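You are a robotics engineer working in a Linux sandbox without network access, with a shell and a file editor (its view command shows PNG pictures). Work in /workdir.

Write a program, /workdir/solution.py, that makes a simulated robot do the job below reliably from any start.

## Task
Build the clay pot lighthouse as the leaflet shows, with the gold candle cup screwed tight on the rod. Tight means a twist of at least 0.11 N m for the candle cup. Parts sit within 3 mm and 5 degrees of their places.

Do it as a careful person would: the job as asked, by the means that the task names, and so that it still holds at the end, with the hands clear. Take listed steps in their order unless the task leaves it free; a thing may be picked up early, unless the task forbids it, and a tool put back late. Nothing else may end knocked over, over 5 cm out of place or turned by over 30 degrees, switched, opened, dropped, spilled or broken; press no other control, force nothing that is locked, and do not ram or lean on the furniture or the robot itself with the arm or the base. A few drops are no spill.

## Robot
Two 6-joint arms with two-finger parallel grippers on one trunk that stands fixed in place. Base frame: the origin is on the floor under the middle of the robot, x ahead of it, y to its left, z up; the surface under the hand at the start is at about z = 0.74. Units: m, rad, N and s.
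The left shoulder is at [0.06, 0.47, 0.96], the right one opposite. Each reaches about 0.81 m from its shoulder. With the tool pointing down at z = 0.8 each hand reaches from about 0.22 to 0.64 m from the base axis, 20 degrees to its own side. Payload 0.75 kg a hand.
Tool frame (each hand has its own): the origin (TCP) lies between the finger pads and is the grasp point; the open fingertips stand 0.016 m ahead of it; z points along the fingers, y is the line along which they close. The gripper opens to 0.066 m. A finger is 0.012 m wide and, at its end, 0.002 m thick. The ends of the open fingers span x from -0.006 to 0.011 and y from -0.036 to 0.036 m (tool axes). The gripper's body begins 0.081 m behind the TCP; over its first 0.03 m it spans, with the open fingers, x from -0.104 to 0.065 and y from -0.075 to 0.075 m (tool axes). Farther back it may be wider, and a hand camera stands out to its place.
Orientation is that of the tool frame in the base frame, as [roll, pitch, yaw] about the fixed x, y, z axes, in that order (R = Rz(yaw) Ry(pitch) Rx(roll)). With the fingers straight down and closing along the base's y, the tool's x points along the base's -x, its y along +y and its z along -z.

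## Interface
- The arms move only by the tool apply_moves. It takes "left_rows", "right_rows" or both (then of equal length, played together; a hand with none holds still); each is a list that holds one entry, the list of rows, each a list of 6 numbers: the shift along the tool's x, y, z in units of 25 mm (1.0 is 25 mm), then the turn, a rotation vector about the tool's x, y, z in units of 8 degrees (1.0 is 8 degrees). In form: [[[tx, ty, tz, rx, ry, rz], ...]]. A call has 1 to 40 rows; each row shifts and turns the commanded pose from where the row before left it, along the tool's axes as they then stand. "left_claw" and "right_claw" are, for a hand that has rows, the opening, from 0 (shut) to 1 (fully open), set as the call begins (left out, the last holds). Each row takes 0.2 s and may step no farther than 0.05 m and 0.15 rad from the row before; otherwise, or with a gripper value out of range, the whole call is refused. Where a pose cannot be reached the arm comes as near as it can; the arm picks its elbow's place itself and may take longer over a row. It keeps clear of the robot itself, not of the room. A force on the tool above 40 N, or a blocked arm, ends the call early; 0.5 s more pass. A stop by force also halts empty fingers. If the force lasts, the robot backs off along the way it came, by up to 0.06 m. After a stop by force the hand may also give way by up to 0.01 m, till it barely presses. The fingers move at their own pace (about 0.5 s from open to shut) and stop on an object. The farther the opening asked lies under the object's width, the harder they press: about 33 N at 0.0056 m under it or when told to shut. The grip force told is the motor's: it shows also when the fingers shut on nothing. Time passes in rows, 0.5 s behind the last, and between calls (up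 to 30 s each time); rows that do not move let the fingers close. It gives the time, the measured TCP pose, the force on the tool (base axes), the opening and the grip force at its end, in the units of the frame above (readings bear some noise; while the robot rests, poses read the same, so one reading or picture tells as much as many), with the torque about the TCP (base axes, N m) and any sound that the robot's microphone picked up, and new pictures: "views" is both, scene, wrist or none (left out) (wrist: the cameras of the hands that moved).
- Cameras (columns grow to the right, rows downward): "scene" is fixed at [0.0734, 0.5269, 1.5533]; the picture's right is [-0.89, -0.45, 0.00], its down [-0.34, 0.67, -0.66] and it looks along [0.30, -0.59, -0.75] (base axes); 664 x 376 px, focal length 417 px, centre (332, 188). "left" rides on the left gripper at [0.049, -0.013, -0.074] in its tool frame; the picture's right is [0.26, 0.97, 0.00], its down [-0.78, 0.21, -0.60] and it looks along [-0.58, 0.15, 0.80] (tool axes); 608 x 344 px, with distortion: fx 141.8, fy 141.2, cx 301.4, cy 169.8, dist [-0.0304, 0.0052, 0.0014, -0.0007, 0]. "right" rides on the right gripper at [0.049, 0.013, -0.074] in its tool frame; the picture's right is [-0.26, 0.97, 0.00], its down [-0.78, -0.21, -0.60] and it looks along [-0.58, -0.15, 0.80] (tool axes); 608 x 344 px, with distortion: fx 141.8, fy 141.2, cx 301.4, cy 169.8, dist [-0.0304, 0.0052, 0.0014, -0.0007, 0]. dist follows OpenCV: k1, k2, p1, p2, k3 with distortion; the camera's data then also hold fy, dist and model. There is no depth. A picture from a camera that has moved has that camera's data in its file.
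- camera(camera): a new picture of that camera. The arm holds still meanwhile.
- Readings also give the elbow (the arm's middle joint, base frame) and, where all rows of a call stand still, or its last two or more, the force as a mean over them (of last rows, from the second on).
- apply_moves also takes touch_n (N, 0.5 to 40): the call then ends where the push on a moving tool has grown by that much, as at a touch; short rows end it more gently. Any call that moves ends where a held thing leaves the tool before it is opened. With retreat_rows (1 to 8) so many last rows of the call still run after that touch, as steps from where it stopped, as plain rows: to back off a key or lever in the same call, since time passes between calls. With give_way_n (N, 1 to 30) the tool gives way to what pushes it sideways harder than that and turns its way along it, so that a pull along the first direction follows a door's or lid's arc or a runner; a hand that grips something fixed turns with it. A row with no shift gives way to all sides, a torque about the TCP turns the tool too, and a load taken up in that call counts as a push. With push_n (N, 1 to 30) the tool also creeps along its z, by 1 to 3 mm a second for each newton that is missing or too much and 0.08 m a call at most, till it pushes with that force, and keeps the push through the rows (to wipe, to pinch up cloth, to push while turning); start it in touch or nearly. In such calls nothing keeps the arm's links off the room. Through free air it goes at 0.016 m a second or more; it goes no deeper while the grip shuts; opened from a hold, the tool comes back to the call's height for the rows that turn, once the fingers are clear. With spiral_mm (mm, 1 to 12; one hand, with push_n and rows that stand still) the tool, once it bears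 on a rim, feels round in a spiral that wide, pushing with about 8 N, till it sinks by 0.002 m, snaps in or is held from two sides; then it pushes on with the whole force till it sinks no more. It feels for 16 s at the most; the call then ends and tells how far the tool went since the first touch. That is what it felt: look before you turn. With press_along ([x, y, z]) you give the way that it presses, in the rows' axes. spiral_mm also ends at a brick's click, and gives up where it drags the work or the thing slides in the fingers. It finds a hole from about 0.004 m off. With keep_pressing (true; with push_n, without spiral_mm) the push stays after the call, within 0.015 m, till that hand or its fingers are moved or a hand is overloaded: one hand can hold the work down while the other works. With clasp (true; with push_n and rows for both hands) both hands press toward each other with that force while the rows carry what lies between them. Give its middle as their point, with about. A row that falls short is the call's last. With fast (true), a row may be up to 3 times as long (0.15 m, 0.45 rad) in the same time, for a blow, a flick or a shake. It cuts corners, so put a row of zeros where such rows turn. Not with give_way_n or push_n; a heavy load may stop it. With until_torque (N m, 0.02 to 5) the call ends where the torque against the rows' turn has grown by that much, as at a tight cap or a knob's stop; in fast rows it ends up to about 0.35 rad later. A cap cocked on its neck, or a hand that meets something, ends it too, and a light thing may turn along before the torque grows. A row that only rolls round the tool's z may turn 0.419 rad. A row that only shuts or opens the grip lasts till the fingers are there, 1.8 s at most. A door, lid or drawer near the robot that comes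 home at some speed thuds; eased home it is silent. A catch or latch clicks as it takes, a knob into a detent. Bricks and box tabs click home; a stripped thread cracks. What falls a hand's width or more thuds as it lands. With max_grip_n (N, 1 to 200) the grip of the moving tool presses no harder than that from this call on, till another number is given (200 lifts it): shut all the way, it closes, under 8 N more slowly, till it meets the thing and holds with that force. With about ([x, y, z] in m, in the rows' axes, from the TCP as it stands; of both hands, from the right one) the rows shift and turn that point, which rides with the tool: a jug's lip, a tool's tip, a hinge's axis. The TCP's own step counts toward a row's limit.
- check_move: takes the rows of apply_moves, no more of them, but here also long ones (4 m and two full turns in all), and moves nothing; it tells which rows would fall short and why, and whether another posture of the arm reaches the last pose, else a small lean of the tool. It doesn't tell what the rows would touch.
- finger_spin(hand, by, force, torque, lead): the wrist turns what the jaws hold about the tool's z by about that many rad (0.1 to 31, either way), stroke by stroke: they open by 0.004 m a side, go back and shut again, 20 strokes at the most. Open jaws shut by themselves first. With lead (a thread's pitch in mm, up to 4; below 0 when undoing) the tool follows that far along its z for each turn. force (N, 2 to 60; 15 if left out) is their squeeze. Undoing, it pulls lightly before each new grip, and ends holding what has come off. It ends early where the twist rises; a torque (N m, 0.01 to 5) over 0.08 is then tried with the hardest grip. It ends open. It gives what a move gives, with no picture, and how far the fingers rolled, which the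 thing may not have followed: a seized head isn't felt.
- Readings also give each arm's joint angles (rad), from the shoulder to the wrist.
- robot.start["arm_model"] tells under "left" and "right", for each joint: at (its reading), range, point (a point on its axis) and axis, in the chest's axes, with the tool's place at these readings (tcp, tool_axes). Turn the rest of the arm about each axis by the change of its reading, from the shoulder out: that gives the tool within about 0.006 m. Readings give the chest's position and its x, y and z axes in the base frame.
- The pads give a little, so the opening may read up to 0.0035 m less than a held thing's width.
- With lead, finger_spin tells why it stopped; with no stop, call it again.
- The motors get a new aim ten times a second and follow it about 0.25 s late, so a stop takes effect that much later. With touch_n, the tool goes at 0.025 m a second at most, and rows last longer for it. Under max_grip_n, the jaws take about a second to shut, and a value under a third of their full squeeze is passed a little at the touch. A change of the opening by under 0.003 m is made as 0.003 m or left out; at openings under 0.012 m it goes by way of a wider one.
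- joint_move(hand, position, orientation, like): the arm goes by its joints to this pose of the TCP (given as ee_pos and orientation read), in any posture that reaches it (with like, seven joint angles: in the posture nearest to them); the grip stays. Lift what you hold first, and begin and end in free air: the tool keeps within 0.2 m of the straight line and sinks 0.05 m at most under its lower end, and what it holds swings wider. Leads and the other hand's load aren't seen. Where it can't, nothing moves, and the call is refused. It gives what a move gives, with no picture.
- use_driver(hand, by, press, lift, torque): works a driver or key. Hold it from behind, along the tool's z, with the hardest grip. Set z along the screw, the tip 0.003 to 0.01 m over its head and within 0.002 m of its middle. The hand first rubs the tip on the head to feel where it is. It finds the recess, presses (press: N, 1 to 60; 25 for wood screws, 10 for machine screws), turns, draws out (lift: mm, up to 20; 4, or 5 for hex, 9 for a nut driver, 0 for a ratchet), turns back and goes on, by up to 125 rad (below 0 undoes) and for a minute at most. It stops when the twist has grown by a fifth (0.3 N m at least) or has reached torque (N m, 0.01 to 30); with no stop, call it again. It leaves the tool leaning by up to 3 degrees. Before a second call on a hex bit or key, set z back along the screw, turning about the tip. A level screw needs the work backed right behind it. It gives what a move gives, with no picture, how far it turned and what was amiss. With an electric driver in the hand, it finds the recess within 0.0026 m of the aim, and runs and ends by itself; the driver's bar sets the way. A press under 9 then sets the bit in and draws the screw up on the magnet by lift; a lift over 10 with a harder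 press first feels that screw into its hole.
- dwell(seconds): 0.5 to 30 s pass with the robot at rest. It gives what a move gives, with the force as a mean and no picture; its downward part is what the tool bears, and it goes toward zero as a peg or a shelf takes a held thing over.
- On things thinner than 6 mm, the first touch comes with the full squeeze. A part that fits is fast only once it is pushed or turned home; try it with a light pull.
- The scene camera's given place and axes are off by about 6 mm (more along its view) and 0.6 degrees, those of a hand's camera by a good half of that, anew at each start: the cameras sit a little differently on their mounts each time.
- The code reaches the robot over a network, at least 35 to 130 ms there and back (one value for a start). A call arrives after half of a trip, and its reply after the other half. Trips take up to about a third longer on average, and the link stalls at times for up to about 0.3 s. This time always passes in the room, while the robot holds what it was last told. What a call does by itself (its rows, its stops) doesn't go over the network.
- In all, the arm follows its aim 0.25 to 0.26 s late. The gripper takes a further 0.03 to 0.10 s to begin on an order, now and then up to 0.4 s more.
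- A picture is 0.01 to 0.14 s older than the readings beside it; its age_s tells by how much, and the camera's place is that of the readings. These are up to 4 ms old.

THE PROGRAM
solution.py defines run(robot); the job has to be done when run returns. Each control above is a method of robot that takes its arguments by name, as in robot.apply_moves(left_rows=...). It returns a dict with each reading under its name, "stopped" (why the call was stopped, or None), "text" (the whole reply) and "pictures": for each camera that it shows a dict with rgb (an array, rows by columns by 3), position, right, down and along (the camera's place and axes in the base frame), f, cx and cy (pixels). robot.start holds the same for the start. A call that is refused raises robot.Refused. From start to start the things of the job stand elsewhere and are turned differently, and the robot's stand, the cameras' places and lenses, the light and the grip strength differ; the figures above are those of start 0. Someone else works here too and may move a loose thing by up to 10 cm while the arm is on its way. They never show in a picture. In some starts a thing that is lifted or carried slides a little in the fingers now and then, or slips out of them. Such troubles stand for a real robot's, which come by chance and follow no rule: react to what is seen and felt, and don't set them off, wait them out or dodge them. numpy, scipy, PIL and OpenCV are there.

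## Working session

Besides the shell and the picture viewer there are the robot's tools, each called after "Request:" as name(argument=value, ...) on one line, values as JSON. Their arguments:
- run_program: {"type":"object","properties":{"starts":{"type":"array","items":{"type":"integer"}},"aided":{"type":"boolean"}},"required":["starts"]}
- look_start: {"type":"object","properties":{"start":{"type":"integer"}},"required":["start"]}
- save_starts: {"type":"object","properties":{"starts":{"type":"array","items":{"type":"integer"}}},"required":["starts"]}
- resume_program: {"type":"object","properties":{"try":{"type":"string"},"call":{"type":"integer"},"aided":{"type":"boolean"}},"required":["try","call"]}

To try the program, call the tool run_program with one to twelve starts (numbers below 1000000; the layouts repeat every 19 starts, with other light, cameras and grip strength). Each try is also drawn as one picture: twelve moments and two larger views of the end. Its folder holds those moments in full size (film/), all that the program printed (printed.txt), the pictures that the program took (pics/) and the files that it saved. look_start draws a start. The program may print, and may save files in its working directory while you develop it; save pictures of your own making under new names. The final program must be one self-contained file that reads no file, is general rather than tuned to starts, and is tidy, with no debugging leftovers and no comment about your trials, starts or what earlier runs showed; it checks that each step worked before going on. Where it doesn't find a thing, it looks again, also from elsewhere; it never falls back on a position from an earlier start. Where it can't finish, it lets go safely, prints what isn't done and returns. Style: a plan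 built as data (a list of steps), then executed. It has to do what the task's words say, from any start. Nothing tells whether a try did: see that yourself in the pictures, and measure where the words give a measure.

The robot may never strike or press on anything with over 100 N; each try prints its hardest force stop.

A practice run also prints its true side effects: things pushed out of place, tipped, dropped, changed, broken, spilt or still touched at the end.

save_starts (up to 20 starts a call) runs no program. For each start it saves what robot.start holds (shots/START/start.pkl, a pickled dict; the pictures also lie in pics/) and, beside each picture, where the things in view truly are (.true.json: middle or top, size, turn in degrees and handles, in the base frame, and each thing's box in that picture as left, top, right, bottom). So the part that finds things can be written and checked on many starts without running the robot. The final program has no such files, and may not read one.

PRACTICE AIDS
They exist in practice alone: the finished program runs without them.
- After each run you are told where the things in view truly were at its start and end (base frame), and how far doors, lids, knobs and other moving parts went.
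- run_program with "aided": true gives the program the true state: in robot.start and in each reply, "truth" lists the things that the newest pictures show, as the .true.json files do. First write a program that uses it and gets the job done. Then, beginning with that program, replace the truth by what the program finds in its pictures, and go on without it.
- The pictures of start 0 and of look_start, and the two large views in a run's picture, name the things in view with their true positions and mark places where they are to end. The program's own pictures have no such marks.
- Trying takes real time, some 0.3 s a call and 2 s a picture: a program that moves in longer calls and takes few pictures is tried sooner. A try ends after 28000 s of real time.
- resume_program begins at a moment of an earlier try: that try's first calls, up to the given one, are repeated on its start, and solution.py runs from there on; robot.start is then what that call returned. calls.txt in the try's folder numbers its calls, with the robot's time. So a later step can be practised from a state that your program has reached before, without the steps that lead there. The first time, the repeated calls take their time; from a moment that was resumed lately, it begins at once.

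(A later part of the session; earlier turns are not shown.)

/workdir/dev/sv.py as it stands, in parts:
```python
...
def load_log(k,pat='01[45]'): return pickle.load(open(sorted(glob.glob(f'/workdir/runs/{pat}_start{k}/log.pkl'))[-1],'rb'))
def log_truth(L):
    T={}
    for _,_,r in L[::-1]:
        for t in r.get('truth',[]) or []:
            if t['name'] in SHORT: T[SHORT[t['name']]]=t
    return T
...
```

```bash
cd /workdir && cat src/e_search.py src/f_move.py src/g_room.py
```

```text
# ---------------------------------------------------------------- finding things

WORK_AREA = np.array([[0.19, -0.62], [0.74, 0.62]])
KERNEL = np.ones((3, 3), np.uint8)


def on_level(origin, rays, height):
    return origin + rays * ((height - origin[2]) / np.minimum(rays[..., 2:], -1e-3))


def in_work_area(points):
    return np.all((points[..., :2] > WORK_AREA[0]) & (points[..., :2] < WORK_AREA[1]), -1)


def mark_floor(world, view):
    """Notes which rays of a view met the green board, and which met something light."""
    rows, cols = np.mgrid[2:view.mask.shape[0]:4, 2:view.mask.shape[1]:4].reshape(2, -1)
    green = view.painted("green")[0][rows, cols]
    rays = view.rays(np.c_[cols, rows])
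    keep = (view.mask[rows, cols] == 0) & (green | (view.level[rows, cols] > 150)) & (rays[:, 2] < -0.45)
    world.floor_marks.append((view.arm, view.arm.q, rays[keep] @ view.pose.R, np.where(green[keep], 1.0, -1.0)))


def fit_board(world, cell=4 * MM):
    """Lays the stretch of board before the leaflet where it holds most green and least else."""
    points, votes = [], []
    for arm, q, rays, vote in world.floor_marks:
        eye = arm.true_pose(q) @ arm.mount
        points.append(on_level(eye.p, rays @ eye.R.T, BOARD_TOP))
        votes.append(vote)
    points, votes = np.vstack(points), np.concatenate(votes)
    size = np.round(np.array([BOARD_HALF[0] + LEAFLET_FOOT, 2 * BOARD_HALF[1]]) / cell).astype(int)
    edges = [np.arange(0, 0.9, cell), np.arange(-0.8, 0.8, cell)]
    best = -np.inf
    for yaw in np.arange(-15, 15.1, 1) * DEG:
        turned = points @ rot_z(yaw)
        total = cv2.integral(np.histogram2d(turned[:, 0], turned[:, 1], edges, weights=votes)[0])
        total = total[size[0]:] - total[:-size[0]]
        total = total[:, size[1]:] - total[:, :-size[1]]
        if total.max() > best:
            best, (i, j) = total.max(), np.unravel_index(total.argmax(), total.shape)
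            world.board = Pose(rot_z(yaw) @ [edges[0][i] + BOARD_HALF[0], edges[1][j] + BOARD_HALF[1], BOARD_TOP],
                               rot_z(yaw))


def leaflet_mask(world, view):
    ends = np.linspace([LEAFLET_FOOT + 0.005, 0, 0], LEAFLET_TOP, 8)
    face = world.board(np.vstack([ends + [0, y, 0] for y in np.linspace(-LEAFLET_HALF, LEAFLET_HALF, 9)]))
    face = face[view.depth(face) > 0.03]
    return view.silhouette(face) if len(face) > 2 else 0


def patches(world, view, thing, hidden):
    """Convex masks of the patches of a thing's colour that have about its size, each with its middle."""
    found = []
    for mask in view.painted(thing.shape.paint):
        mask = cv2.morphologyEx((mask & (hidden == 0)).astype(np.uint8), cv2.MORPH_OPEN, KERNEL)
        for contour in cv2.findContours(mask, cv2.RETR_EXTERNAL, cv2.CHAIN_APPROX_SIMPLE)[0]:
            hull = cv2.convexHull(contour)
            if cv2.contourArea(hull) < 40 or cv2.contourArea(contour) < 0.3 * cv2.contourArea(hull):
                continue
            patch = cv2.fillConvexPoly(np.zeros_like(mask), hull, 1)
            ray = view.rays(centroid(patch))[0]
            point = on_level(view.pose.p, ray, BOARD_TOP + 0.015)
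            if not in_work_area(point) or angle(ray, view.pose.axis) > 62 * DEG or ray[2] > -0.4:
                continue
            if world.board.inverse()(point)[0] > LEAFLET_FOOT + 0.03 and world.ground(point)[1] < -0.05:
                continue
            usual = view.silhouette(upright(point - 0.015 * UP)(thing.shape.body)).sum()
            if 0.3 * usual < patch.sum() < 2.4 * usual and all(overlap(patch, other, hidden) < 0.9 for other, _ in found):
                found.append((patch, point))
    return found


def centroid(mask):
    moments = cv2.moments(mask, True)
    return np.array([moments["m10"], moments["m01"]]) / max(moments["m00"], 1)


def overlap(a, b, hidden):
    """Intersection over union of two masks, where the view is free."""
    free = hidden == 0
    return np.count_nonzero(a & b & free) / max(np.count_nonzero((a | b) & free), 1)


def resting_axes(world, shape, p):
    """The axes with which a shape can rest at a place, each with a mark for how unusual it is."""
    axes = [(UP, 0), (-UP, 0.12)]
    if world.on_edge(shape, p):
        axes += [(np.cos(t) * UP + np.sin(t) * world.ground(p)[2], 0.02) for t in np.array([13, 24, 38, 52]) * DEG]
    return axes + [(np.cos(t) * UP + np.sin(t) * heading(a), 0.12)
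                   for t in shape.side_tilts for a in np.arange(12) * np.pi / 6]


def search(world, view, thing):
    """Looks for a loose thing anywhere in a view, in any posture. Gives the best mark and its sighting."""
    shape = thing.shape
    others = [other for other in world.known() if other is not thing]
    hidden = view.mask | leaflet_mask(world, view)
    for other in others:
        if other.shape.paint == shape.paint and not other.missed:
            hidden = hidden | cv2.dilate(view.silhouette(world.seen_pose(view, other)(other.shape.body)), KERNEL)
    guesses = []
    for patch, point in patches(world, view, thing, hidden):
        floor, middle = world.ground(point)[0], centroid(patch)
        doubt = 0
        if shape.paint == "dark":
            knob = np.count_nonzero(view.painted("yellow")[1] & patch) > 0.015 * patch.sum()
            doubt = 0.25 * (knob != (thing.name == "roof"))
        for axis, odd in resting_axes(world, shape, point):
            pose = upright([0, 0, 0], axis)
            body = pose(shape.body)
            centre = body.mean(0)
            height = floor - body[:, 2].min() + centre[2]
            pose = pose.shifted(on_level(view.pose.p, view.rays(middle)[0], height) - centre)
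            shown = view.silhouette(pose(shape.body)) & (hidden == 0)
            if shown.any():
                ends = on_level(view.pose.p, view.rays([centroid(shown), middle]), height)
                pose = pose.shifted(ends[1] - ends[0])
                fit = overlap(view.silhouette(pose(shape.body)), patch, hidden)
                guesses.append((fit - odd / 2 - doubt, odd + doubt, pose, patch))
    best = (0, None)
    for _, odd, pose, patch in sorted(guesses, key=lambda guess: -guess[0])[:10]:
        blockers = [(other.shape, world.seen_pose(view, other)) for other in others
                    if other.name != "tube" and not other.missed and length(other.middle() - pose.p) < 0.2]
        sighting = fit_outline(view, shape, pose, pose, spread([8 * MM, 8 * MM, 5 * MM], 5 * DEG), blockers)
        if sighting:
            outline = view.silhouette(sighting.pose(shape.body))
            shown = np.count_nonzero(outline & (hidden == 0)) / max(outline.sum(), 1)
            mark = overlap(outline, patch, hidden) + sighting.detail - odd - 2 * max(0, 0.8 - shown)
            if mark > best[0] and sighting.support > 0.6:
                best = (mark, sighting)
    return best


# ---------------------------------------------------------------- moving

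class Driver:
    """Sends the arms along paths, making up for the friction in their joints."""

    def __init__(self, robot):
        self.robot = robot
        self.arms = [Arm(name, robot.start) for name in ("left", "right")]
        self.sounds = []

    def take(self, reply):
        for arm in self.arms:
            arm.take(reply)
        return reply

    def play(self, arm, commands, claw=None, **options):
        """Plays joint commands as rows. Tells whether the call ran to its end."""
        poses = [arm.forward(q) for q in commands]
        if claw is not None:
            options[arm.name + "_claw"] = float(np.clip(claw / FULL_OPENING, 0, 1))
        rows, at = [], arm.aim
        for pose in poses:
            step = at.inverse() @ pose
            n = int(max(length(step.p) / 0.048, length(rotvec(step.R)) / 0.145)) + 1
            for k in range(n):
                step = at.inverse() @ at.nudged(at.to(pose) / (n - k))
                shift, turn = np.round(step.p, 4), np.round(rotvec(step.R), 4)
                at = at @ Pose(shift, rot(turn))
                rows.append(([float(v) for v in (*(shift / 0.025), *(turn / (8 * DEG)))], at))
        for first in range(0, len(rows), 40):
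            part = rows[first:first + 40]
            reply = self.take(self.robot.apply_moves(**{arm.name + "_rows": [[row for row, _ in part]]}, **options))
            arm.aim = part[-1][1]
            if reply["stopped"] or any("out of reach" in key for key in reply):
                arm.aim = read_pose(reply, arm.name)
                print("stopped:", reply["stopped"] or [v for k, v in reply.items() if "out of reach" in k])
                return False
        return True

    def follow(self, arm, path, learn=True, **options):
        """Leads the joints through a list of readings, each command ahead by the joint's lag."""
        commands, before = [], arm.q
        lead = arm.inverse(arm.aim) - arm.q
        way = np.zeros(6)
        for i, q in enumerate(path):
            going = abs(q - before) > 0.4e-3
            way = np.where(going, np.sign(q - before), way)
            lead = np.where(going, arm.lag(q, way), lead)
            if i == 0 and len(path) > 1:
                commands.append(before + lead)
            before = np.where(going, q, before)
            commands.append(q + lead)
        done = self.play(arm, commands, **options)
        if done and learn:
            miss = np.clip(commands[-1] - arm.q - arm.lag(arm.q, way), -0.02, 0.02)
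            for sign in (1, -1):
                arm.learnt[sign] += 0.5 * miss * (way == sign)
        return done

    def line(self, arm, goal, step):
        """Readings along the straight way to a pose."""
        start = arm.true_pose()
        twist = start.to(goal)
        n = int(max(length(twist[:3]) / step, length(twist[3:]) / (5 * step))) + 1
        path = [arm.solve(start.nudged(twist * (k + 1) / n)) for k in range(n)]
        if any(q is None for q in path):
            raise Halt("a pose is out of reach")
        return path

    def settle(self, arm, goal, tolerance=0.5 * MM, tries=6):
        """Corrects until the fingertips are at the goal."""
        target = arm.solve(goal)
        for _ in range(tries):
            error = arm.true_pose().to(goal)
            if target is None or length(error[:3] * [1, 1, 0.5]) < tolerance and length(error[3:]) < 0.8 * DEG:
                break
            self.follow(arm, [np.where(abs(target - arm.q) > [0.4e-3, 0.5e-3, 0.6e-3, 2e-3, 1.2e-3, 4e-3], target, arm.q)])

    def glide(self, arm, goal, step=0.02, tolerance=None, **options):
        done = self.follow(arm, self.line(arm, goal, step), **options)
        if done and tolerance:
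            self.settle(arm, goal, tolerance)
        return done

    def sweep(self, arm, corners, speed=0.12, **options):
        """Goes through a list of readings on straight ways in joint space, easing to a stop."""
        path = [corners[0]] + [q for a, b in zip(corners, corners[1:]) for q in joint_line(a, b, speed)]
        ease = [path[-2] + share * (path[-1] - path[-2]) for share in (0.6, 0.88, 1)]
        return self.follow(arm, path[1:-1] + ease, learn=False, **options)

    def claw(self, arm, width, **options):
        self.play(arm, [arm.inverse(arm.aim)] * 3, claw=width, **options)

    def pictures(self, arms):
        """New pictures of these hands' cameras, taken at rest."""
        still = {arm.name + "_rows": [[[0.0] * 6]] for arm in arms}
        return self.take(self.robot.apply_moves(views="wrist", **still))["pictures"]


# ---------------------------------------------------------------- keeping clear

# Balls (x, y, z, radius) that fill a finger, y counted from its pad, and the hand.
FINGER_BALLS = np.array([(-1, 1, 15, 1.5), (7.5, 1, 15, 1.5), (-4, 3, 2, 3), (8, 5, 2, 5), (-9, 6, -14, 5),
                         (10, 9, -14, 8), (-14, 11, -32, 9), (10, 14, -32, 14), (-13, 18, -56, 16),
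                         (16, 18, -56, 18)]) * MM
HAND_BALLS = np.array([(x, y, -98, 19) for x in (-14, 14) for y in (-58, -29, 0, 29, 58)]
                      + [(49, 0, -76, 24), (45, 0, -104, 24), (-50, 0, -106, 26), (-80, 0, -106, 28),
                         (0, 0, -128, 38), (0, 0, -164, 36), (0, 0, -200, 42)]) * MM


class Post:
    """An obstacle in the shape of a cylinder."""

    def __init__(self, pose, radius, height):
        self.pose, self.radius, self.height = pose, radius, height

    def distance(self, points):
        local = (points - self.pose.p) @ self.pose.R
        out = np.hypot(local[..., 0], local[..., 1]) - self.radius
        up = abs(local[..., 2] - self.height / 2) - self.height / 2
        return np.hypot(np.maximum(out, 0), np.maximum(up, 0)) + np.minimum(np.maximum(out, up), 0)


class Block:
    """An obstacle bounded by planes, each a point and an outward normal in the block's frame."""

    def __init__(self, pose, faces):
        points, normals = np.array(faces, float).transpose(1, 0, 2)
        self.normals = unit(normals) @ pose.R.T
        self.offsets = (pose(points) * self.normals).sum(1)

    def distance(self, points):
        return (points @ self.normals.T - self.offsets).max(-1)


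def posts_of(thing):
    pose, shape = thing.where(), thing.shape
    return [Post(pose @ upright([0, 0, low]), radius, high - low) for radius, low, high in shape.posts]


class Room:
    """The obstacles that one arm has to keep clear of, as they stand now."""

    def __init__(self, world, arm, skip=(), other_arm=True, load=None):
        self.arm = arm
        board, origin = world.board or upright([0.45, 0, BOARD_TOP]), upright([0, 0, 0])
        (a, b), sides = BOARD_HALF, [((0, 0.21, 0), (0, 1, 0)), ((0, -0.21, 0), (0, -1, 0))]
        self.floor = [Block(origin, [((0, 0, TABLE_TOP), UP)]),
                      Block(board, [((0, 0, 0), UP), ((a, b, 0), (0, 1, 0)), ((-a, -b, 0), (-1, 0, 0)),
                                    ((-a, -b, 0), (0, -1, 0))])]
        self.solids = [Block(origin, [((0.2, 0, 0.835), UP), ((0.2, 0, 0.835), (1, 0, 0))]),
                       Block(board, [((0.075, 0, 0), (-0.265, 0, 0.193)), ((0, 0, 0.27), UP)] + sides)]
        for thing in world.known():
            if not thing.holder and thing not in skip:
                self.solids += posts_of(thing)
        self.load = load or [(t.shape, t.pose) for t in world.known() if t.holder is arm]
        self.rival = None
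        for other in world.arms:
            if other is not arm and other_arm:
                self.rival = balls_of(other, other.q, other.width,
                                      [(t.shape, t.pose) for t in world.known() if t.holder is other])

    def gap(self, q, width=None, floor=True):
        """The least distance between the arm, with its load, and anything else."""
        centres, radii = balls_of(self.arm, q, self.arm.width if width is None else width, self.load)
        gap = min((solid.distance(centres) - radii).min() for solid in self.solids + self.floor * floor)
        if self.rival:
            gap = min(gap, (cdist(centres, self.rival[0]) - radii[:, None] - self.rival[1]).min() - 5 * MM)
        return gap

    def route(self, goal, margin=0.025):
        """Readings by which the arm gets to the goal through free air, or None."""
        arm = self.arm
        nodes = [arm.q, goal]
        for end in (arm.q, goal):
            pose = arm.true_pose(end)
            back = -heading(arm.bearing(pose.p))
            nodes += [arm.solve(pose.shifted(rise * UP + draw * back))
                      for rise, draw in ((0.04, 0), (0.09, 0.02), (0.15, 0.05), (0.02, 0.06), (0.08, 0.1))]
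        for pan in np.linspace(arm.sign * arm.q[0], arm.sign * goal[0], 3):
            nodes += [arm.solve(Pose(arm.shoulder * [1, 1, 0] + far * heading(pan) + z * UP, tool_axes(pan, 15 * DEG)))
                      for far in (0.28, 0.38, 0.48) for z in (0.93, 1.02, 1.12)]
        nodes = [q for q in nodes if q is not None]
        slack = [self.gap(q) for q in nodes[:2]]
        nodes = np.array(nodes[:2] + [q for q in nodes[2:] if self.gap(q) > min(margin, min(slack) + 5 * MM)])
        ends = [arm.true_pose(q).p for q in nodes[:2]]

        def free(a, b):
            for q in joint_line(nodes[a], nodes[b], 0.05):
                p = arm.true_pose(q).p
                if self.gap(q) < min(margin, *(g + 0.15 * length(p - e) - 2 * MM for g, e in zip(slack, ends))):
                    return False
            return True

        cost, checked = cdist(nodes * JOINT_PACE, nodes * JOINT_PACE) + 0.1, set()
        while True:
            total, before = dijkstra(cost, indices=1, return_predecessors=True)
            if not np.isfinite(total[0]):
                return None
            way = [0]
            while way[-1] != 1:
                way.append(before[way[-1]])
            for a, b in zip(way, way[1:]):
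                if (a, b) not in checked and not free(a, b):
                    cost[a, b] = cost[b, a] = 0
                    break
                checked.add((a, b))
            else:
                return nodes[way]


def balls_of(arm, q, width, load=()):
    """Centres and radii of balls that fill the arm and what it holds."""
    tool = arm.true_pose(q)
    elbow, wrist, _ = arm.chain(q)
    finger = FINGER_BALLS + [0, width / 2, 0, 0]
    balls = np.vstack([finger, finger * [1, -1, 1, 1], HAND_BALLS]
                      + [np.c_[pose(shape.hull), np.zeros(len(shape.hull))] for shape, pose in load])
    links = elbow + np.linspace(0, 0.85, 6)[:, None] * (wrist - elbow)
    return np.vstack([tool(balls[:, :3]), links]), np.r_[balls[:, 3], np.full(len(links), 0.045)]
```

```bash
cd /workdir && for f in dev/x_common.py dev/x1.py dev/x1a.py dev/x1b.py dev/x1c.py dev/x1d.py dev/x1e.py dev/x1f.py dev/x2.py dev/sv.py dev/truth.py dev/load.py dev/mk.sh dev/mock.py dev/seed.py dev/crop.py; do echo "#### $f"; cat $f; done
```

```text
#### dev/x_common.py


# ======== development helpers
import pickle, time
np.set_printoptions(precision=3,suppress=True,linewidth=220)
SHORT={'lighthouse base':'base','large red pot':'red','medium white pot':'white','small blue pot':'blue','gallery saucer':'saucer','battery candle':'candle','lantern tube':'tube','lighthouse roof':'roof','candle cup':'cup','lighthouse project board':'board','lighthouse leaflet':'leaf'}
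class Spy:
    def __init__(s,robot):
        s.r=robot;s.start=robot.start;s.Refused=robot.Refused;s.log=[('start',{},robot.start)];s.T={};s.note(robot.start)
    def note(s,r):
        for t in r.get('truth',[]) or []:
            if t['name'] in SHORT: s.T[SHORT[t['name']]]=t
    def __getattr__(s,k):
        def f(**kw):
            r=getattr(s.r,k)(**kw);s.log.append((k,kw,dict(r)));s.note(r)
            x={a:b for a,b in r.items() if not any(w in a for w in('_ee_pos','orientation','contact_force','moment','width','grasp_force','joint','elbow','chest','truth','pictures','text','clock','mean force','taken')) and b}
            if x: print('   #',len(s.log)-1,k,x)
            return r
        return f
    def save(s): pickle.dump(s.log,open('log.pkl','wb'))
def overlay(world,view,k=3,names=None):
    im=cv2.resize(view.raw[:,:,::-1].astype('u1'),None,fx=k,fy=k,interpolation=cv2.INTER_CUBIC)
    cs,_=cv2.findContours(cv2.resize(view.mask,None,fx=k,fy=k,interpolation=cv2.INTER_NEAREST),cv2.RETR_LIST,cv2.CHAIN_APPROX_SIMPLE);cv2.drawContours(im,cs,-1,(255,255,0),1)
    for t in world.known():
        if names and t.name not in names: continue
        if angle(t.middle()-view.pose.p,view.pose.axis)>75*DEG: continue
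        P,T,S=visible_outline(view,t.shape,world.seen_pose(view,t),world.blockers(view,t))
        for p,s in zip((view.project(P)+.5)*k-.5,S): cv2.circle(im,(int(round(p[0])),int(round(p[1]))),1 if k>2 else 0,(255,0,255) if s else (0,255,0),-1)
    return im
#### dev/x1.py

TIP=np.array([0.003,0,0.016])
GRIP={'red':46,'white':34,'blue':27,'saucer':4.5,'cup':14.5,'candle':12,'tube':45,'roof':30,'base':40}
class X:
    def __init__(s,robot):
        if 'arm_model' not in robot.start or robot.start['clock']>0:
            st=dict(robot.start)
            for n in('left','right'):
                robot.joint_move(hand=n,position=st[n+'_ee_pos'],orientation=st[n+'_orientation'],like=st[n+'_joint angles'])
            r=robot.apply_moves(left_rows=[[[0]*6]],right_rows=[[[0]*6]],views='both')
            st['pictures']={};st['truth']=r.get('truth',[]);st['arm_model']={'left':{'point':[0,[0.06,0.47,0]]},'right':{'point':[0,[0.06,-0.47,0]]}}
            for n in('left','right'):
                pic=dict(r['pictures'][n]);c=read_pose(st,n)@read_pose(r,n).inverse()@camera_pose(pic)
                pic.update(position=c.p,right=c.R[:,0],down=c.R[:,1],along=c.R[:,2]);st['pictures'][n]=pic
            robot.start=st
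        s.spy=Spy(robot);s.D=Driver(s.spy);s.arms=s.D.arms;s.W=World(s.arms);s.A={a.name:a for a in s.arms};s.k=0;s.views=[]
        for a in s.arms: calibrate_mount(a,[robot.start['pictures'][a.name]])
    def seed(s):
        T={**globals().get('SEED',{}),**s.spy.T};s.spy.T=T;W=s.W
        b=T['board'];W.board=Pose(np.array([*b['centre'][:2],BOARD_TOP]),rot_z((b['yaw']+90)*DEG))
        for n,t in W.things.items():
            if n in T and t.pose is None:
                W.put(t,upright([*T[n]['centre'][:2],T[n]['foot_top_z'][0]]),spread(3*MM,1*DEG));W.rest(t,T[n]['foot_top_z'][0])
    def look(s,arms,names=None,tag=''):
        pics=s.D.pictures(arms)
        for a in arms:
            v=s.W.open_view(pics[a.name],a);o=f'  look {len(s.spy.log)-1} {a.name[0]} {tag}'
            for t in sorted(s.W.known(),key=lambda t:(t.holder is not a,angle(t.middle()-v.pose.p,v.pose.axis))):
                if names and t.name not in names: continue
                g=s.W.sight(v,t)
                if g:
                    ok=s.W.accept(v,t,g);o+=f" {t.name[:3]}{'+' if ok else '-'}{g.support:.2f}/{getattr(g,'surprise',0):.0f}"
            print(o)
            cv2.imwrite(f'ov_{len(s.spy.log)-1:03d}_{a.name}.jpg',overlay(s.W,v))
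            s.views.append((len(s.spy.log)-1,a.name,tag,(v.pose.p,v.pose.R),{t.name:(s.W.seen_pose(v,t).p,t.where().R) for t in s.W.known()},np.packbits(v.mask)))
    def travel(s,a,pose,**kw):
        q=a.solve(pose)
        if q is None: raise Halt('unreachable %s'%pose.p)
        r=Room(s.W,a).route(q)
        if r is None: raise Halt('no route')
        s.D.sweep(a,r,**kw)
    def home(s,a): s.travel(a,Pose(np.array([0.33,-0.38*a.sign,1.0]),tool_axes(0,0)))
    def rep(s,a,goal,tag):
        e=a.true_pose().to(goal);print(f'  {tag} err mm',e[:3]*1e3,'deg',e[3:]/DEG,'F',a.force,'w',a.width,'calls',len(s.spy.log)-1)
    def truth(s,n):
        t=s.spy.T[n];th=s.W.things[n];print('  truth',n,t['centre'],t.get('tilt'),t['foot_top_z'],'est',th.where().p*1e3,th.where().axis)
    def gp(s,t,az,lean,h=None,tip=TIP):
        R=tool_axes(az,lean);return Pose(t.pose([0,0,(h or GRIP[t.name])*MM])-R@tip,R)
    def pick(s,a,n,lean,daz=0,force=None,tip=TIP,lift=0.06):
        t=s.W.things[n];az=a.bearing(t.pose.p)+daz;g=lambda:s.gp(t,az,lean,tip=tip)
        rise=t.shape.height-GRIP[n]*MM
        s.travel(a,g().shifted((rise+0.05)*UP),claw=FULL_OPENING);s.look([a])
        G=g().shifted((rise+0.012)*UP);s.D.glide(a,G,tolerance=1*MM);s.rep(a,G,'hover');s.look([a])
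        G=g();s.D.glide(a,G,step=0.008);s.rep(a,G,'down');s.D.settle(a,G,0.7*MM);s.rep(a,G,'settled');s.look([a],[n]);s.truth(n)
        s.D.claw(a,0,max_grip_n=force or 12);s.D.claw(a,0);s.rep(a,G,'shut');print('  grip',s.spy.log[-1][2][a.name+'_grasp_force'])
        rel=a.true_pose().inverse()@t.pose;print('  rel',rel.p*1e3,rel.axis)
        s.W.put(t,t.pose,spread(2*MM,3*DEG),a)
        s.D.glide(a,a.true_pose().shifted(lift*UP),step=0.01);s.look([a]);print('  rel',t.pose.p*1e3,t.pose.axis,a.width);s.truth(n)
    def carry_pose(s,a,t,p,daz=0):
        w=t.where();R=swing(w.axis,UP)@a.true_pose().R
        R=rot_z(a.bearing(p)+daz-np.arctan2(-R[0,1],R[1,1]))@R
        return Pose(p-R@t.pose.p,R)
    def observer(s,o,target,dist=0.12,lean=35*DEG,dz=0.0):
        az=o.bearing(target);p=target-dist*heading(az)+dz*UP
        while lean>0 and o.solve(Pose(p,tool_axes(az,lean+2*DEG))) is None: lean-=DEG
        s.travel(o,Pose(p,tool_axes(az,lean)))
    def resync(s,a):
        r=s.spy.log[-1][2];p=read_pose(r,a.name)
        s.D.take(s.spy.joint_move(hand=a.name,position=r[a.name+'_ee_pos'],orientation=r[a.name+'_orientation'],like=r[a.name+'_joint angles']));a.aim=p
    def letgo(s,a,t,extra=0.016):
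        w=t.where();s.D.claw(a,min(a.width+extra,FULL_OPENING));s.W.put(t,w,spread(2*MM,2*DEG))
    def save(s):
        s.spy.save();pickle.dump(s.views,open('views.pkl','wb'))
#### dev/x1a.py
def run(robot):
    x=X(robot);W=x.W;D=x.D;L,R=x.arms;T=W.things
    try:
        x.seed()
        for a in x.arms: x.home(a)
        x.spy.camera(camera='scene');D.pictures(x.arms);x.seed();x.look(x.arms)
        base=T['base']
        for n,a,o,lean,seat in(('red',L,R,25,19),('white',R,L,15,75),('blue',R,L,15,110),('saucer',R,L,15,145)):
            print('=====',n);t=T[n]
            x.pick(a,n,lean*DEG)
            top=lambda dz:base.pose([0,0,0.1613+dz])
            x.travel(a,x.carry_pose(a,t,top(0.03)))
            x.observer(o,top(-0.03),0.13,40*DEG);x.look([a,o],tag='under')
            x.observer(o,top(0.0),0.10,35*DEG);x.look([a,o],tag='under')
            G=x.carry_pose(a,t,top(0.006));D.glide(a,G,tolerance=1*MM);x.rep(a,G,'over');x.look([a,o]);print('  rel',t.pose.p*1e3,t.pose.axis,a.width)
            inner=t.shape.height-0.005 if n!='saucer' else 0
            for dz in(0.004,0.002):
                G=x.carry_pose(a,t,top(dz-inner));D.glide(a,G,step=0.008);x.rep(a,G,'in');D.settle(a,G,0.4*MM);x.rep(a,G,'settled');x.look([a,o],[n,'base'])
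            x.truth(n);x.truth('base')
            G=x.carry_pose(a,t,top(-0.015-inner));D.glide(a,G,step=0.003,learn=False);x.rep(a,G,'through');x.look([a,o],[n,'base']);x.truth(n);x.truth('base')
            if a.true_pose().p[2]-G.p[2]>0.008: print('blocked');break
            z=-0.015-inner
            for k in range(20):
                z=max(z-0.015,seat*MM-0.1613+0.012) if z>seat*MM-0.1613+0.0125 else z-0.004
                G=x.carry_pose(a,t,top(z));D.glide(a,G,step=0.005,learn=False);x.rep(a,G,'down %.0f'%(z*1e3+161.3))
                if a.true_pose().p[2]-G.p[2]>0.005: break
            x.look([a,o]);x.truth(n);x.truth('base')
            w=t.where();D.claw(a,min(a.width+0.016,FULL_OPENING));W.put(t,w,spread(2*MM,2*DEG));x.look([a,o]);x.truth(n)
            D.glide(a,a.true_pose().shifted(-0.07*a.true_pose().axis-0.02*heading(a.bearing(w.p))),claw=FULL_OPENING);x.look([a,o]);x.truth(n);x.truth('base')
            x.home(a);x.home(o)
    except Exception:
        import traceback;print(traceback.format_exc())
    finally:
        x.save()
#### dev/x1b.py
def run(robot):
    x=X(robot);W=x.W;D=x.D;L,R=x.arms;T=W.things
    try:
        x.seed();x.look(x.arms);base=T['base'];t=T['cup']
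        top=lambda dz:base.pose([0,0,0.1613+dz])
        x.pick(L,'cup',8*DEG)
        x.travel(L,x.carry_pose(L,t,np.array([0.33,0.07,0.97])))
        for dz,d in((-0.06,0.08),(-0.03,0.06),(0,0.05)):
            x.observer(R,t.where().p,d,45*DEG,dz);x.look([L,R],tag='under')
        x.home(R)
        spot=np.array([0.30,-0.01,BOARD_TOP])
        x.travel(L,x.carry_pose(L,t,spot+0.05*UP));x.look([L])
        for dz in(0.006,0.002,-0.002):
            G=x.carry_pose(L,t,spot+dz*UP);D.glide(L,G,step=0.004,learn=dz>0.005);x.rep(L,G,'lower')
        x.letgo(L,t);x.look([L]);x.truth('cup');D.glide(L,L.true_pose().shifted(0.07*UP));x.look([L]);x.truth('cup');x.home(L)
        x.pick(R,'cup',0,tip=np.array([0.0005,0,0.016]))
        x.travel(R,x.carry_pose(R,t,top(0.03)))
        x.observer(L,top(-0.02),0.10,42*DEG);x.look([R,L],tag='under')
        x.observer(L,top(0.0),0.08,35*DEG);x.look([R,L],tag='under')
        for dz in(0.006,0.003):
            G=x.carry_pose(R,t,top(dz));D.glide(R,G,tolerance=0.5*MM);x.rep(R,G,'over');x.look([R,L]);print('  rel',t.pose.p*1e3,t.pose.axis,R.width);x.truth('cup');x.truth('base')
        for dz in(0,-0.003,-0.006):
            G=x.carry_pose(R,t,top(dz));D.glide(R,G,step=0.002,learn=False);x.rep(R,G,'down');x.look([R,L],['cup','saucer','base']);x.truth('cup')
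        r=D.take(x.spy.finger_spin(hand='right',by=6.3,force=15,torque=0.16,lead=1.0));print(r['text']);x.look([R,L],['saucer','base']);x.truth('cup');print(x.spy.T['cup'],x.spy.T['base'])
        for k in range(3):
            r=D.take(x.spy.finger_spin(hand='right',by=25,force=15,torque=0.16,lead=1.0));print(r['text']);x.look([R,L],['saucer','base']);x.truth('cup');print(x.spy.T['cup'],x.spy.T['base'])
            if x.spy.T['cup']['foot_top_z'][0]<0.9015: break
    except Exception:
        import traceback;print(traceback.format_exc())
    finally:
        x.save()
#### dev/x1c.py
def run(robot):
    x=X(robot);W=x.W;D=x.D;L,R=x.arms;T=W.things;rng=np.random.default_rng(0)
    try:
        x.seed()
        for a in x.arms: x.home(a)
        x.spy.camera(camera='scene');D.pictures(x.arms);x.seed();x.look(x.arms)
        base=T['base'];a=R
        f=lambda v:' '.join('%6.1f'%x for x in v*1e3)
        for lean,d in((15,0.56),(0,0.56)):
            P=Pose(a.shoulder*[1,1,0]+d*heading(0.5)+0.95*UP,tool_axes(0.5,lean*DEG));x.travel(a,P);q0=a.solve(P)
            print('A hold')
            for k in range(3): D.play(a,[a.inverse(a.aim)]*5);print(f(a.inverse(a.aim)-a.q))
            print('B ramps')
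            for step,rows in((0.002,1),(0.002,8)):
                c=a.solve(P.shifted(0.02*UP));D.play(a,[c]);c0=a.solve(P.shifted(0.02*UP));z=0.02
                for k in range(22):
                    cs=[a.solve(P.shifted((z-step*(j+1)/rows)*UP)) for j in range(rows)];z-=step;D.play(a,cs)
                    if k>9: print(f(a.inverse(a.aim)-a.q),'|',f(a.forward(a.q).to(a.aim)))
                print()
            print('C dither')
            band=np.array([4,20,11,7,7,5])*1e-3
            for k in range(8):
                c=a.solve(P.shifted(rng.uniform(-3,3,3)*MM));cs=[]
                for j,amp in enumerate(np.linspace(1.6,0.3,19)): cs+=[c+band*amp*(-1)**j]*2
                D.play(a,cs+[c]);print(f(a.inverse(a.aim)-a.q),'|',f(a.forward(a.q).to(a.aim)))
            print('D same way')
            for k in range(8):
                c=a.solve(P.shifted(rng.uniform(-3,3,3)*MM));b=np.array([12,50,30,20,-20,15])*1e-3
                D.play(a,[c-b]*3+[c-b*t for t in np.linspace(0.9,0,10)]);print(f(a.inverse(a.aim)-a.q),'|',f(a.forward(a.q).to(a.aim)))
        x.home(a);t=base;az=a.bearing(t.pose.p);g=lambda:x.gp(t,az,20*DEG,h=85)
        x.travel(a,g().shifted(-0.06*heading(az)+0.03*UP));x.look([a]);D.glide(a,g(),step=0.01,tolerance=1*MM);x.look([a]);D.claw(a,0,max_grip_n=30);D.claw(a,0);x.rep(a,g(),'shut')
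        G=a.true_pose()
        for dz in range(4,30,4):
            D.glide(a,G.shifted(dz*MM*UP),step=0.002,learn=False);x.rep(a,G,'lift %d'%dz)
            if a.true_pose().p[2]-G.p[2]>0.008: break
        x.spy.camera(camera='scene');x.truth('base')
        D.glide(a,G.shifted(dz*MM*UP+[0.05,0.07,0]),step=0.005,learn=False);x.rep(a,G,'moved');x.spy.camera(camera='scene');x.truth('base')
        D.glide(a,G.shifted(np.array([0.05,0.07,-0.002])),step=0.002,learn=False);x.rep(a,G,'set');D.claw(a,0.05);x.rep(a,G,'open');x.spy.camera(camera='scene');x.truth('base')
        D.glide(a,a.true_pose().shifted(-0.06*heading(az)+0.03*UP))
    except Exception:
        import traceback;print(traceback.format_exc())
    finally:
        x.save()
#### dev/x1d.py
def run(robot):
    x=X(robot);W=x.W;D=x.D;L,R=x.arms;T=W.things
    try:
        x.seed();base=T['base'];t=T['cup']
        W.put(t,R.true_pose()@upright([-.0028,0,.02735],-UP),spread(2*MM,2*DEG),R)
        x.look(x.arms)
        top=lambda dz:base.pose([0,0,0.1615+dz])
        x.travel(R,x.carry_pose(R,t,top(0.03)))
        x.observer(L,top(-0.02),0.15,42*DEG);x.look([R,L],tag='under')
        for dz in(0.016,0.008,0.004,0.001,-0.002,-0.005,-0.008):
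            G=x.carry_pose(R,t,top(dz));D.glide(R,G,step=0.003,learn=dz>0.002);x.rep(R,G,'down %g'%dz);x.look([R,L],['cup','saucer','base','blue']);x.truth('cup');print('   gap',Room(W,R,skip=list(T.values())).gap(R.q),'rel',(t.where().p-top(0))*1e3)
        def spin(by):
            r=D.take(x.spy.finger_spin(hand='right',by=by,force=15,torque=0.16,lead=1.0));print({k:v for k,v in r.items() if k not in('text','truth','pictures') and not k.startswith(('left','chest'))});x.spy.camera(camera='left');x.spy.camera(camera='right');print(x.spy.T['cup'],x.spy.T['base']);return r
        spin(3.0)
        for k in range(4):
            r=spin(20)
            if 'twist' in r['text'] or 'tight' in r['text']: break
    except Exception:
        import traceback;print(traceback.format_exc())
    finally:
        x.save()
#### dev/x1e.py
def run(robot):
    spy=Spy(robot)
    def show(r,tag):
        spy.camera(camera='scene');c=spy.T.get('cup',{});b=spy.T.get('base',{})
        print(tag,r['clock'],r['stopped'],r.get('fingers rolled'),r.get('strokes'),r['right_joint angles'],r['right_ee_pos'],'F',r['right_contact_force'],'M',r['right_moment'],r['right_width'],r['right_grasp_force'],'| cup',c.get('yaw'),c.get('centre'),c.get('foot_top_z'),c.get('tilt'),'base',b.get('yaw'),b.get('centre'),b.get('tilt'))
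    try:
        show(spy.joint_move(hand='left',position=[0.3,0.35,0.95],orientation=[3.14,0,3.14]),'away')
        for by in(0.5,1.0,2.0,4.0,10):
            show(spy.finger_spin(hand='right',by=by,force=15,torque=0.16,lead=1.0),'spin %g'%by)
    except Exception:
        import traceback;print(traceback.format_exc())
    finally:
        spy.save()
#### dev/x1f.py
def run(robot):
    spy=Spy(robot)
    def show(r,tag,pic=True):
        if pic: spy.camera(camera='right')
        c=spy.T.get('cup',{});b=spy.T.get('base',{})
        print(tag,r['clock'],(r['stopped'] or '')[:40],r['right_joint angles'],r['right_ee_pos'],'F',r['right_contact_force'],'M',r['right_moment'],r['right_width'],r['right_grasp_force'],'| cup',c.get('yaw'),c.get('centre'),c.get('foot_top_z'),c.get('tilt'),'base',b.get('yaw'),b.get('centre'),b.get('tilt'));return r
    mv=lambda rows,**k:spy.apply_moves(right_rows=[rows],**k)
    roll=lambda a,dz=0:(lambda n:[[0,0,round(dz/n,4)/.025,0,0,round(a/n,4)/(8*DEG)]]*n)(int(abs(a)/0.3)+1)
    try:
        show(spy.joint_move(hand='left',position=[0.3,0.35,0.95],orientation=[3.14,0,3.14]),'away')
        P=0.016
        r=show(mv([[0,0,P/.025/4,0,0,0]]*4),'press')
        for k in range(12):
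            for part in range(3 if k<1 else 1):
                a=(2.7-r['right_joint angles'][6])/((3-part) if k<1 else 1)
                r=show(mv(roll(a,a/6.283*.001),until_torque=0.15),'stroke %d'%k)
                if r['stopped']: break
            if r['stopped']: break
            show(mv([[0,0,-P/.025/4,0,0,0]]*4),'ease',False)
            show(mv([[0]*6]*2,right_claw=0.058/.066),'open',False)
            show(mv(roll(-5.4)),'back',False)
            show(mv([[0]*6]*5,right_claw=0,max_grip_n=12),'shut',False)
            r=show(mv([[0,0,P/.025/4,0,0,0]]*4),'press')
        for k in range(8): r=show(mv(roll(0.02)),'more')
    except Exception:
        import traceback;print(traceback.format_exc())
    finally:
        spy.save()
#### dev/x2.py
def run(robot):
    x=X(robot);W=x.W;D=x.D;L,R=x.arms
    try:
        st=lambda a,y:x.travel(a,Pose(np.array([0.31,-y*a.sign,0.98]),tool_axes(0,8*DEG)))
        st(L,0.36);st(R,0.10);D.pictures(x.arms)
        st(R,0.36);st(L,0.10);D.pictures(x.arms)
        st(L,0.36);x.spy.camera(camera='scene')
    except Exception:
        import traceback;print(traceback.format_exc())
    finally:
        x.save()
#### dev/sv.py
exec(open('/workdir/dev/load.py').read());exec(open('/workdir/dev/truth.py').read())
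def load_log(k,pat='01[45]'): return pickle.load(open(sorted(glob.glob(f'/workdir/runs/{pat}_start{k}/log.pkl'))[-1],'rb'))
def log_truth(L):
    T={}
    for _,_,r in L[::-1]:
        for t in r.get('truth',[]) or []:
            if t['name'] in SHORT: T[SHORT[t['name']]]=t
    return T
def fresh(L):
    arms=[Arm(n,L[0][2]) for n in('left','right')]
    for a in arms: calibrate_mount(a,[L[0][2]['pictures'][a.name]])
    return arms,World(arms)
def frames(L,arms):
    for i,(_,_,r) in enumerate(L):
        if 'left_ee_pos' not in r: continue
        for a in arms: a.take(r)
        for a in arms:
            if a.name in r.get('pictures',{}): yield i,a,r['pictures'][a.name]
#### dev/truth.py
import json,glob
def truth_of(k):
    T={}
    for f in sorted(glob.glob(f'/workdir/shots/{k}/pics/*.true.json')):
        d=json.load(open(f))
        for t in (d if isinstance(d,list) else d.get('things',d)):
            if t['name'] in SHORT: T[SHORT[t['name']]]=t
    return T
#### dev/load.py
import glob
for f in sorted(glob.glob('/workdir/src/*.py'))+['/workdir/dev/x_common.py']: exec(compile(open(f).read(),f,'exec'))
#### dev/mk.sh
#!/bin/bash
# usage: mk.sh extra files -> solution.py
cd /workdir; cat src/*.py "$@" > solution.py; python3 -m py_compile solution.py && wc -l solution.py
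#### dev/mock.py
import sys,os,pickle,copy
os.makedirs('/workdir/tmp/mock',exist_ok=True);os.chdir('/workdir/tmp/mock')
exec(compile(open('/workdir/solution.py').read(),'solution.py','exec'))
class Mock:
    Refused=ValueError
    def __init__(s):
        L=pickle.load(open('/workdir/runs/005_start2/log.pkl','rb'));s.start=L[0][1]
        T={}
        for _,r,_ in L:
            for t in r.get('truth',[]): T[t['name']]=t
        s.start['truth']=list(T.values());s.P={n:read_pose(s.start,n) for n in('left','right')};s.w={'left':.066,'right':.066}
    def reply(s):
        r=dict(s.start)
        for n in s.P: r[n+'_ee_pos']=s.P[n].p;r[n+'_orientation']=Rotation.from_matrix(s.P[n].R).as_euler('xyz');r[n+'_width']=s.w[n]
        del r['arm_model']
        r['pictures']={k:{**v,'rgb':v['rgb']*0} for k,v in r['pictures'].items()}
        return r
    def apply_moves(s,**k):
        for n in s.P:
            for row in k.get(n+'_rows',[[]])[0]:
                s.P[n]=s.P[n]@Pose(np.array(row[:3])*.025,rot(np.array(row[3:])*8*DEG))
            if n+'_claw' in k: s.w[n]=max(k[n+'_claw']*.066,.045)
        return s.reply()
    def __getattr__(s,k): return lambda **kw:s.reply()
run(Mock())
#### dev/seed.py
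import sys,pickle
exec(open('/workdir/dev/load.py').read())
T={}
for f in sys.argv[1:]:
  f,_,n=f.partition(':')
  for k,kw,r in pickle.load(open(f'/workdir/runs/{f}/log.pkl','rb'))[:int(n)+1 if n else None]:
    for t in r.get('truth',[]) or []:
        if t['name'] in SHORT: T[SHORT[t['name']]]=t
open('/workdir/tmp/seed.py','w').write('\nSEED='+repr(T)+'\n')
#### dev/crop.py
# crop.py run idx:cam:name ... -> tmp/o.png  (raw above, overlay below)
exec(open('/workdir/dev/load.py').read())
import sys
run=sys.argv[1];L=pickle.load(open(f'/workdir/runs/{run}/log.pkl','rb'));V=pickle.load(open(f'/workdir/runs/{run}/views.pkl','rb'))
cols=[]
for a in sys.argv[2:]:
    i,c,n=a.split(':');i=int(i);c={'l':'left','r':'right'}[c]
    rec=[v for v in V if v[0]==i and v[1]==c][0];v=View(L[i][2]['pictures'][c],Pose(*rec[3]));pose=Pose(*rec[4][n]);sh=SHAPES[n]
    P,T,S=sh.outline(pose,v.pose.p,2e-3);px=v.project(P);m=(px.min(0)+px.max(0))/2;h=(px.max(0)-px.min(0)).max()*0.65;k=450/(2*h)
    M=np.array([[-k,0,225+k*m[0]],[0,-k,225+k*m[1]]]);im=cv2.warpAffine(v.raw[:,:,::-1].astype('u1'),M,(450,450),flags=cv2.INTER_CUBIC);o=im.copy()
    for p,s in zip(px@M[:,:2].T+M[:,2],S): cv2.circle(o,(int(round(p[0])),int(round(p[1]))),1,(255,0,255) if s else (0,255,0),-1)
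    cols.append(np.vstack([im,o]))
cv2.imwrite('/workdir/tmp/o.png',np.hstack(cols))
```

View /workdir/start0/pics/000_scene.png

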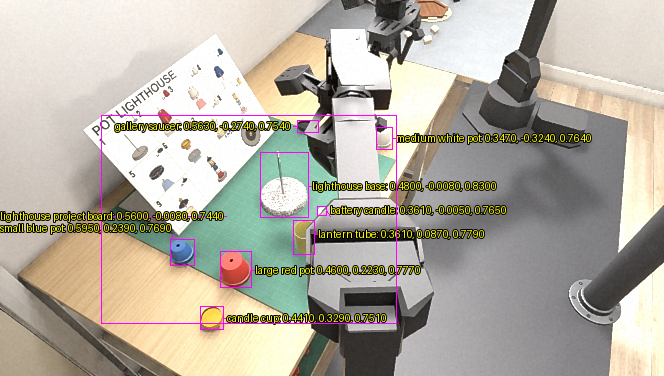

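```bash
cd /workdir && ls runs/007_start2 runs/014_start0 runs/014_start0/* | head -80; ls runs/007_start2/*.jpg | wc -l; python3 - <<'E'
exec(open('/workdir/dev/sv.py').read())
for k in range(19):
    L=load_log(k);T=log_truth(L)
    print(k,' '.join(f"{n}({T[n]['centre'][0]:.2f},{T[n]['centre'][1]:.2f})" for n in ['board','base','red','white','blue','saucer','cup','candle','tube','roof'] if n in T))
print(T['cup'],T['base'],T['tube'],T['roof'],T['candle'],T['saucer'])
E
```

```text
runs/014_start0/calls.txt
runs/014_start0/film.png
runs/014_start0/log.pkl
runs/014_start0/printed.txt
runs/014_start0/solution.py
runs/014_start0/views.pkl

runs/007_start2:
calls.txt
film
film.png
log.pkl
ov_005_left.jpg
ov_005_right.jpg
ov_007_left.jpg
ov_010_left.jpg
ov_018_left.jpg
ov_022_left.jpg
ov_025_left.jpg
ov_025_right.jpg
ov_027_left.jpg
ov_027_right.jpg
ov_032_left.jpg
ov_032_right.jpg
ov_040_left.jpg
ov_040_right.jpg
ov_048_left.jpg
ov_048_right.jpg
ov_050_left.jpg
ov_050_right.jpg
ov_060_left.jpg
ov_060_right.jpg
ov_062_left.jpg
ov_062_right.jpg
ov_064_left.jpg
ov_064_right.jpg
ov_068_right.jpg
ov_076_right.jpg
ov_080_right.jpg
ov_084_right.jpg
ov_087_left.jpg
ov_087_right.jpg
ov_089_left.jpg
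ov_089_right.jpg
ov_091_left.jpg
ov_091_right.jpg
ov_099_left.jpg
ov_099_right.jpg
ov_101_left.jpg
ov_101_right.jpg
ov_103_left.jpg
ov_103_right.jpg
ov_112_left.jpg
ov_112_right.jpg
ov_114_left.jpg
ov_114_right.jpg
ov_116_left.jpg
ov_116_right.jpg
ov_120_right.jpg
ov_125_right.jpg
ov_133_right.jpg
ov_137_right.jpg
ov_140_left.jpg
ov_140_right.jpg
ov_142_left.jpg
ov_142_right.jpg
ov_144_left.jpg
ov_144_right.jpg
ov_152_left.jpg
ov_152_right.jpg
ov_160_left.jpg
ov_160_right.jpg
ov_162_left.jpg
ov_162_right.jpg
ov_165_left.jpg
ov_165_right.jpg
ov_167_left.jpg
ov_167_right.jpg
ov_169_left.jpg
ov_169_right.jpg
90
0 board(0.56,-0.01) base(0.48,-0.01) red(0.46,0.22) white(0.35,-0.32) blue(0.59,0.24) saucer(0.56,-0.27) cup(0.44,0.33) candle(0.36,-0.01) tube(0.36,0.09) roof(0.44,-0.21)
1 board(0.51,-0.01) base(0.48,0.02) red(0.51,0.17) white(0.36,0.15) blue(0.43,-0.11) saucer(0.47,-0.36) cup(0.47,0.34) candle(0.54,-0.27) tube(0.31,0.26) roof(0.47,-0.19)
2 board(0.51,-0.04) base(0.42,-0.04) red(0.50,0.20) white(0.36,-0.18) blue(0.31,-0.06) saucer(0.47,-0.20) cup(0.40,0.25) candle(0.53,-0.39) tube(0.39,0.12) roof(0.41,-0.38)
3 board(0.54,-0.01) base(0.41,0.09) red(0.55,0.22) white(0.48,-0.15) blue(0.41,0.23) saucer(0.55,-0.25) cup(0.40,0.29) candle(0.34,-0.29) tube(0.57,0.13) roof(0.42,-0.05)
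4 board(0.47,-0.07) base(0.37,-0.10) red(0.30,0.20) white(0.29,-0.30) blue(0.50,0.09) saucer(0.43,-0.31) cup(0.50,-0.01) candle(0.53,-0.32) tube(0.41,0.07) roof(0.36,-0.47)
5 board(0.47,-0.05) base(0.39,-0.06) red(0.28,0.32) white(0.38,-0.18) blue(0.48,0.32) saucer(0.47,-0.31) cup(0.33,0.12) candle(0.27,-0.23) tube(0.46,0.17) roof(0.49,-0.18)
6 board(0.56,-0.06) base(0.48,-0.06) red(0.56,0.22) white(0.51,-0.19) blue(0.48,0.07) saucer(0.50,-0.32) cup(0.57,0.12) candle(0.37,-0.27) tube(0.35,0.27) roof(0.41,-0.41)
7 board(0.46,0.04) base(0.41,0.04) red(0.43,0.30) white(0.37,-0.28) blue(0.32,0.39) saucer(0.46,-0.22) cup(0.28,-0.07) candle(0.35,0.16) tube(0.29,0.06) roof(0.39,-0.09)
8 board(0.57,-0.04) base(0.49,-0.04) red(0.44,0.10) white(0.44,-0.19) blue(0.36,-0.09) saucer(0.57,-0.20) cup(0.40,0.27) candle(0.51,-0.40) tube(0.59,0.09) roof(0.38,-0.38)
9 board(0.52,-0.06) base(0.48,-0.10) red(0.41,0.20) white(0.32,-0.22) blue(0.34,0.06) saucer(0.44,-0.28) cup(0.38,0.33) candle(0.31,-0.05) tube(0.35,-0.13) roof(0.51,-0.29)
10 board(0.51,-0.10) base(0.48,-0.09) red(0.34,0.10) white(0.32,-0.21) blue(0.49,0.04) saucer(0.44,-0.47) cup(0.36,-0.13) candle(0.32,-0.06) tube(0.43,0.13) roof(0.50,-0.28)
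11 board(0.53,0.02) base(0.45,0.03) red(0.38,0.25) white(0.34,-0.10) blue(0.46,0.15) saucer(0.48,-0.25) cup(0.59,0.35) candle(0.37,-0.22) tube(0.41,0.40) roof(0.55,-0.11)
12 board(0.53,-0.12) base(0.45,-0.09) red(0.57,0.15) white(0.37,-0.26) blue(0.35,0.23) saucer(0.53,-0.38) cup(0.34,0.10) candle(0.36,-0.37) tube(0.47,0.21) roof(0.54,-0.28)
13 board(0.53,0.02) base(0.45,0.03) red(0.47,0.28) white(0.33,-0.10) blue(0.38,0.15) saucer(0.47,-0.25) cup(0.57,0.18) candle(0.31,-0.20) tube(0.47,0.16) roof(0.51,-0.10)
14 board(0.56,-0.01) base(0.48,-0.01) red(0.57,-0.13) white(0.44,-0.14) blue(0.46,0.31) saucer(0.53,-0.36) cup(0.30,0.27) candle(0.44,-0.23) tube(0.52,0.12) roof(0.36,-0.32)
15 board(0.57,-0.13) base(0.49,-0.13) red(0.49,0.12) white(0.47,-0.26) blue(0.36,-0.04) saucer(0.59,-0.35) cup(0.41,0.14) candle(0.43,-0.40) tube(0.39,0.05) roof(0.59,-0.26)
16 board(0.51,0.09) base(0.36,0.10) red(0.51,0.43) white(0.43,-0.26) blue(0.46,0.31) saucer(0.52,-0.24) cup(0.48,0.11) candle(0.44,-0.03) tube(0.36,0.27) roof(0.48,-0.11)
17 board(0.56,0.04) base(0.48,0.04) red(0.53,0.39) white(0.52,-0.18) blue(0.42,0.16) saucer(0.54,-0.28) cup(0.41,0.35) candle(0.35,0.08) tube(0.37,0.26) roof(0.52,-0.09)
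18 board(0.51,-0.01) base(0.43,-0.01) red(0.49,0.21) white(0.38,-0.13) blue(0.42,0.33) saucer(0.42,-0.34) cup(0.32,0.26) candle(0.29,-0.04) tube(0.41,0.19) roof(0.51,-0.24)
{'name': 'candle cup', 'centre': [0.315, 0.263, 0.756], 'size': [0.043, 0.043, 0.023], 'yaw': 9.0, 'tilt': 41, 'foot_top_z': [0.729, 0.783]} {'name': 'lighthouse base', 'centre': [0.43, -0.008, 0.83], 'size': [0.12, 0.12, 0.162], 'yaw': -90.0, 'tilt': 0, 'foot_top_z': [0.749, 0.91]} {'name': 'lantern tube', 'centre': [0.407, 0.19, 0.779], 'size': [0.051, 0.051, 0.061], 'yaw': 166.0, 'tilt': 0, 'foot_top_z': [0.749, 0.81]} {'name': 'lighthouse roof', 'centre': [0.514, -0.24, 0.77], 'size': [0.06, 0.06, 0.042], 'yaw': -61.0, 'tilt': 0, 'foot_top_z': [0.749, 0.791]} {'name': 'battery candle', 'centre': [0.294, -0.042, 0.765], 'size': [0.038, 0.038, 0.033], 'yaw': -178.0, 'tilt': 0, 'foot_top_z': [0.749, 0.782]} {'name': 'gallery saucer', 'centre': [0.416, -0.345, 0.746], 'size': [0.06, 0.06, 0.012], 'yaw': -83.0, 'tilt': 0, 'foot_top_z': [0.74, 0.752]}
```

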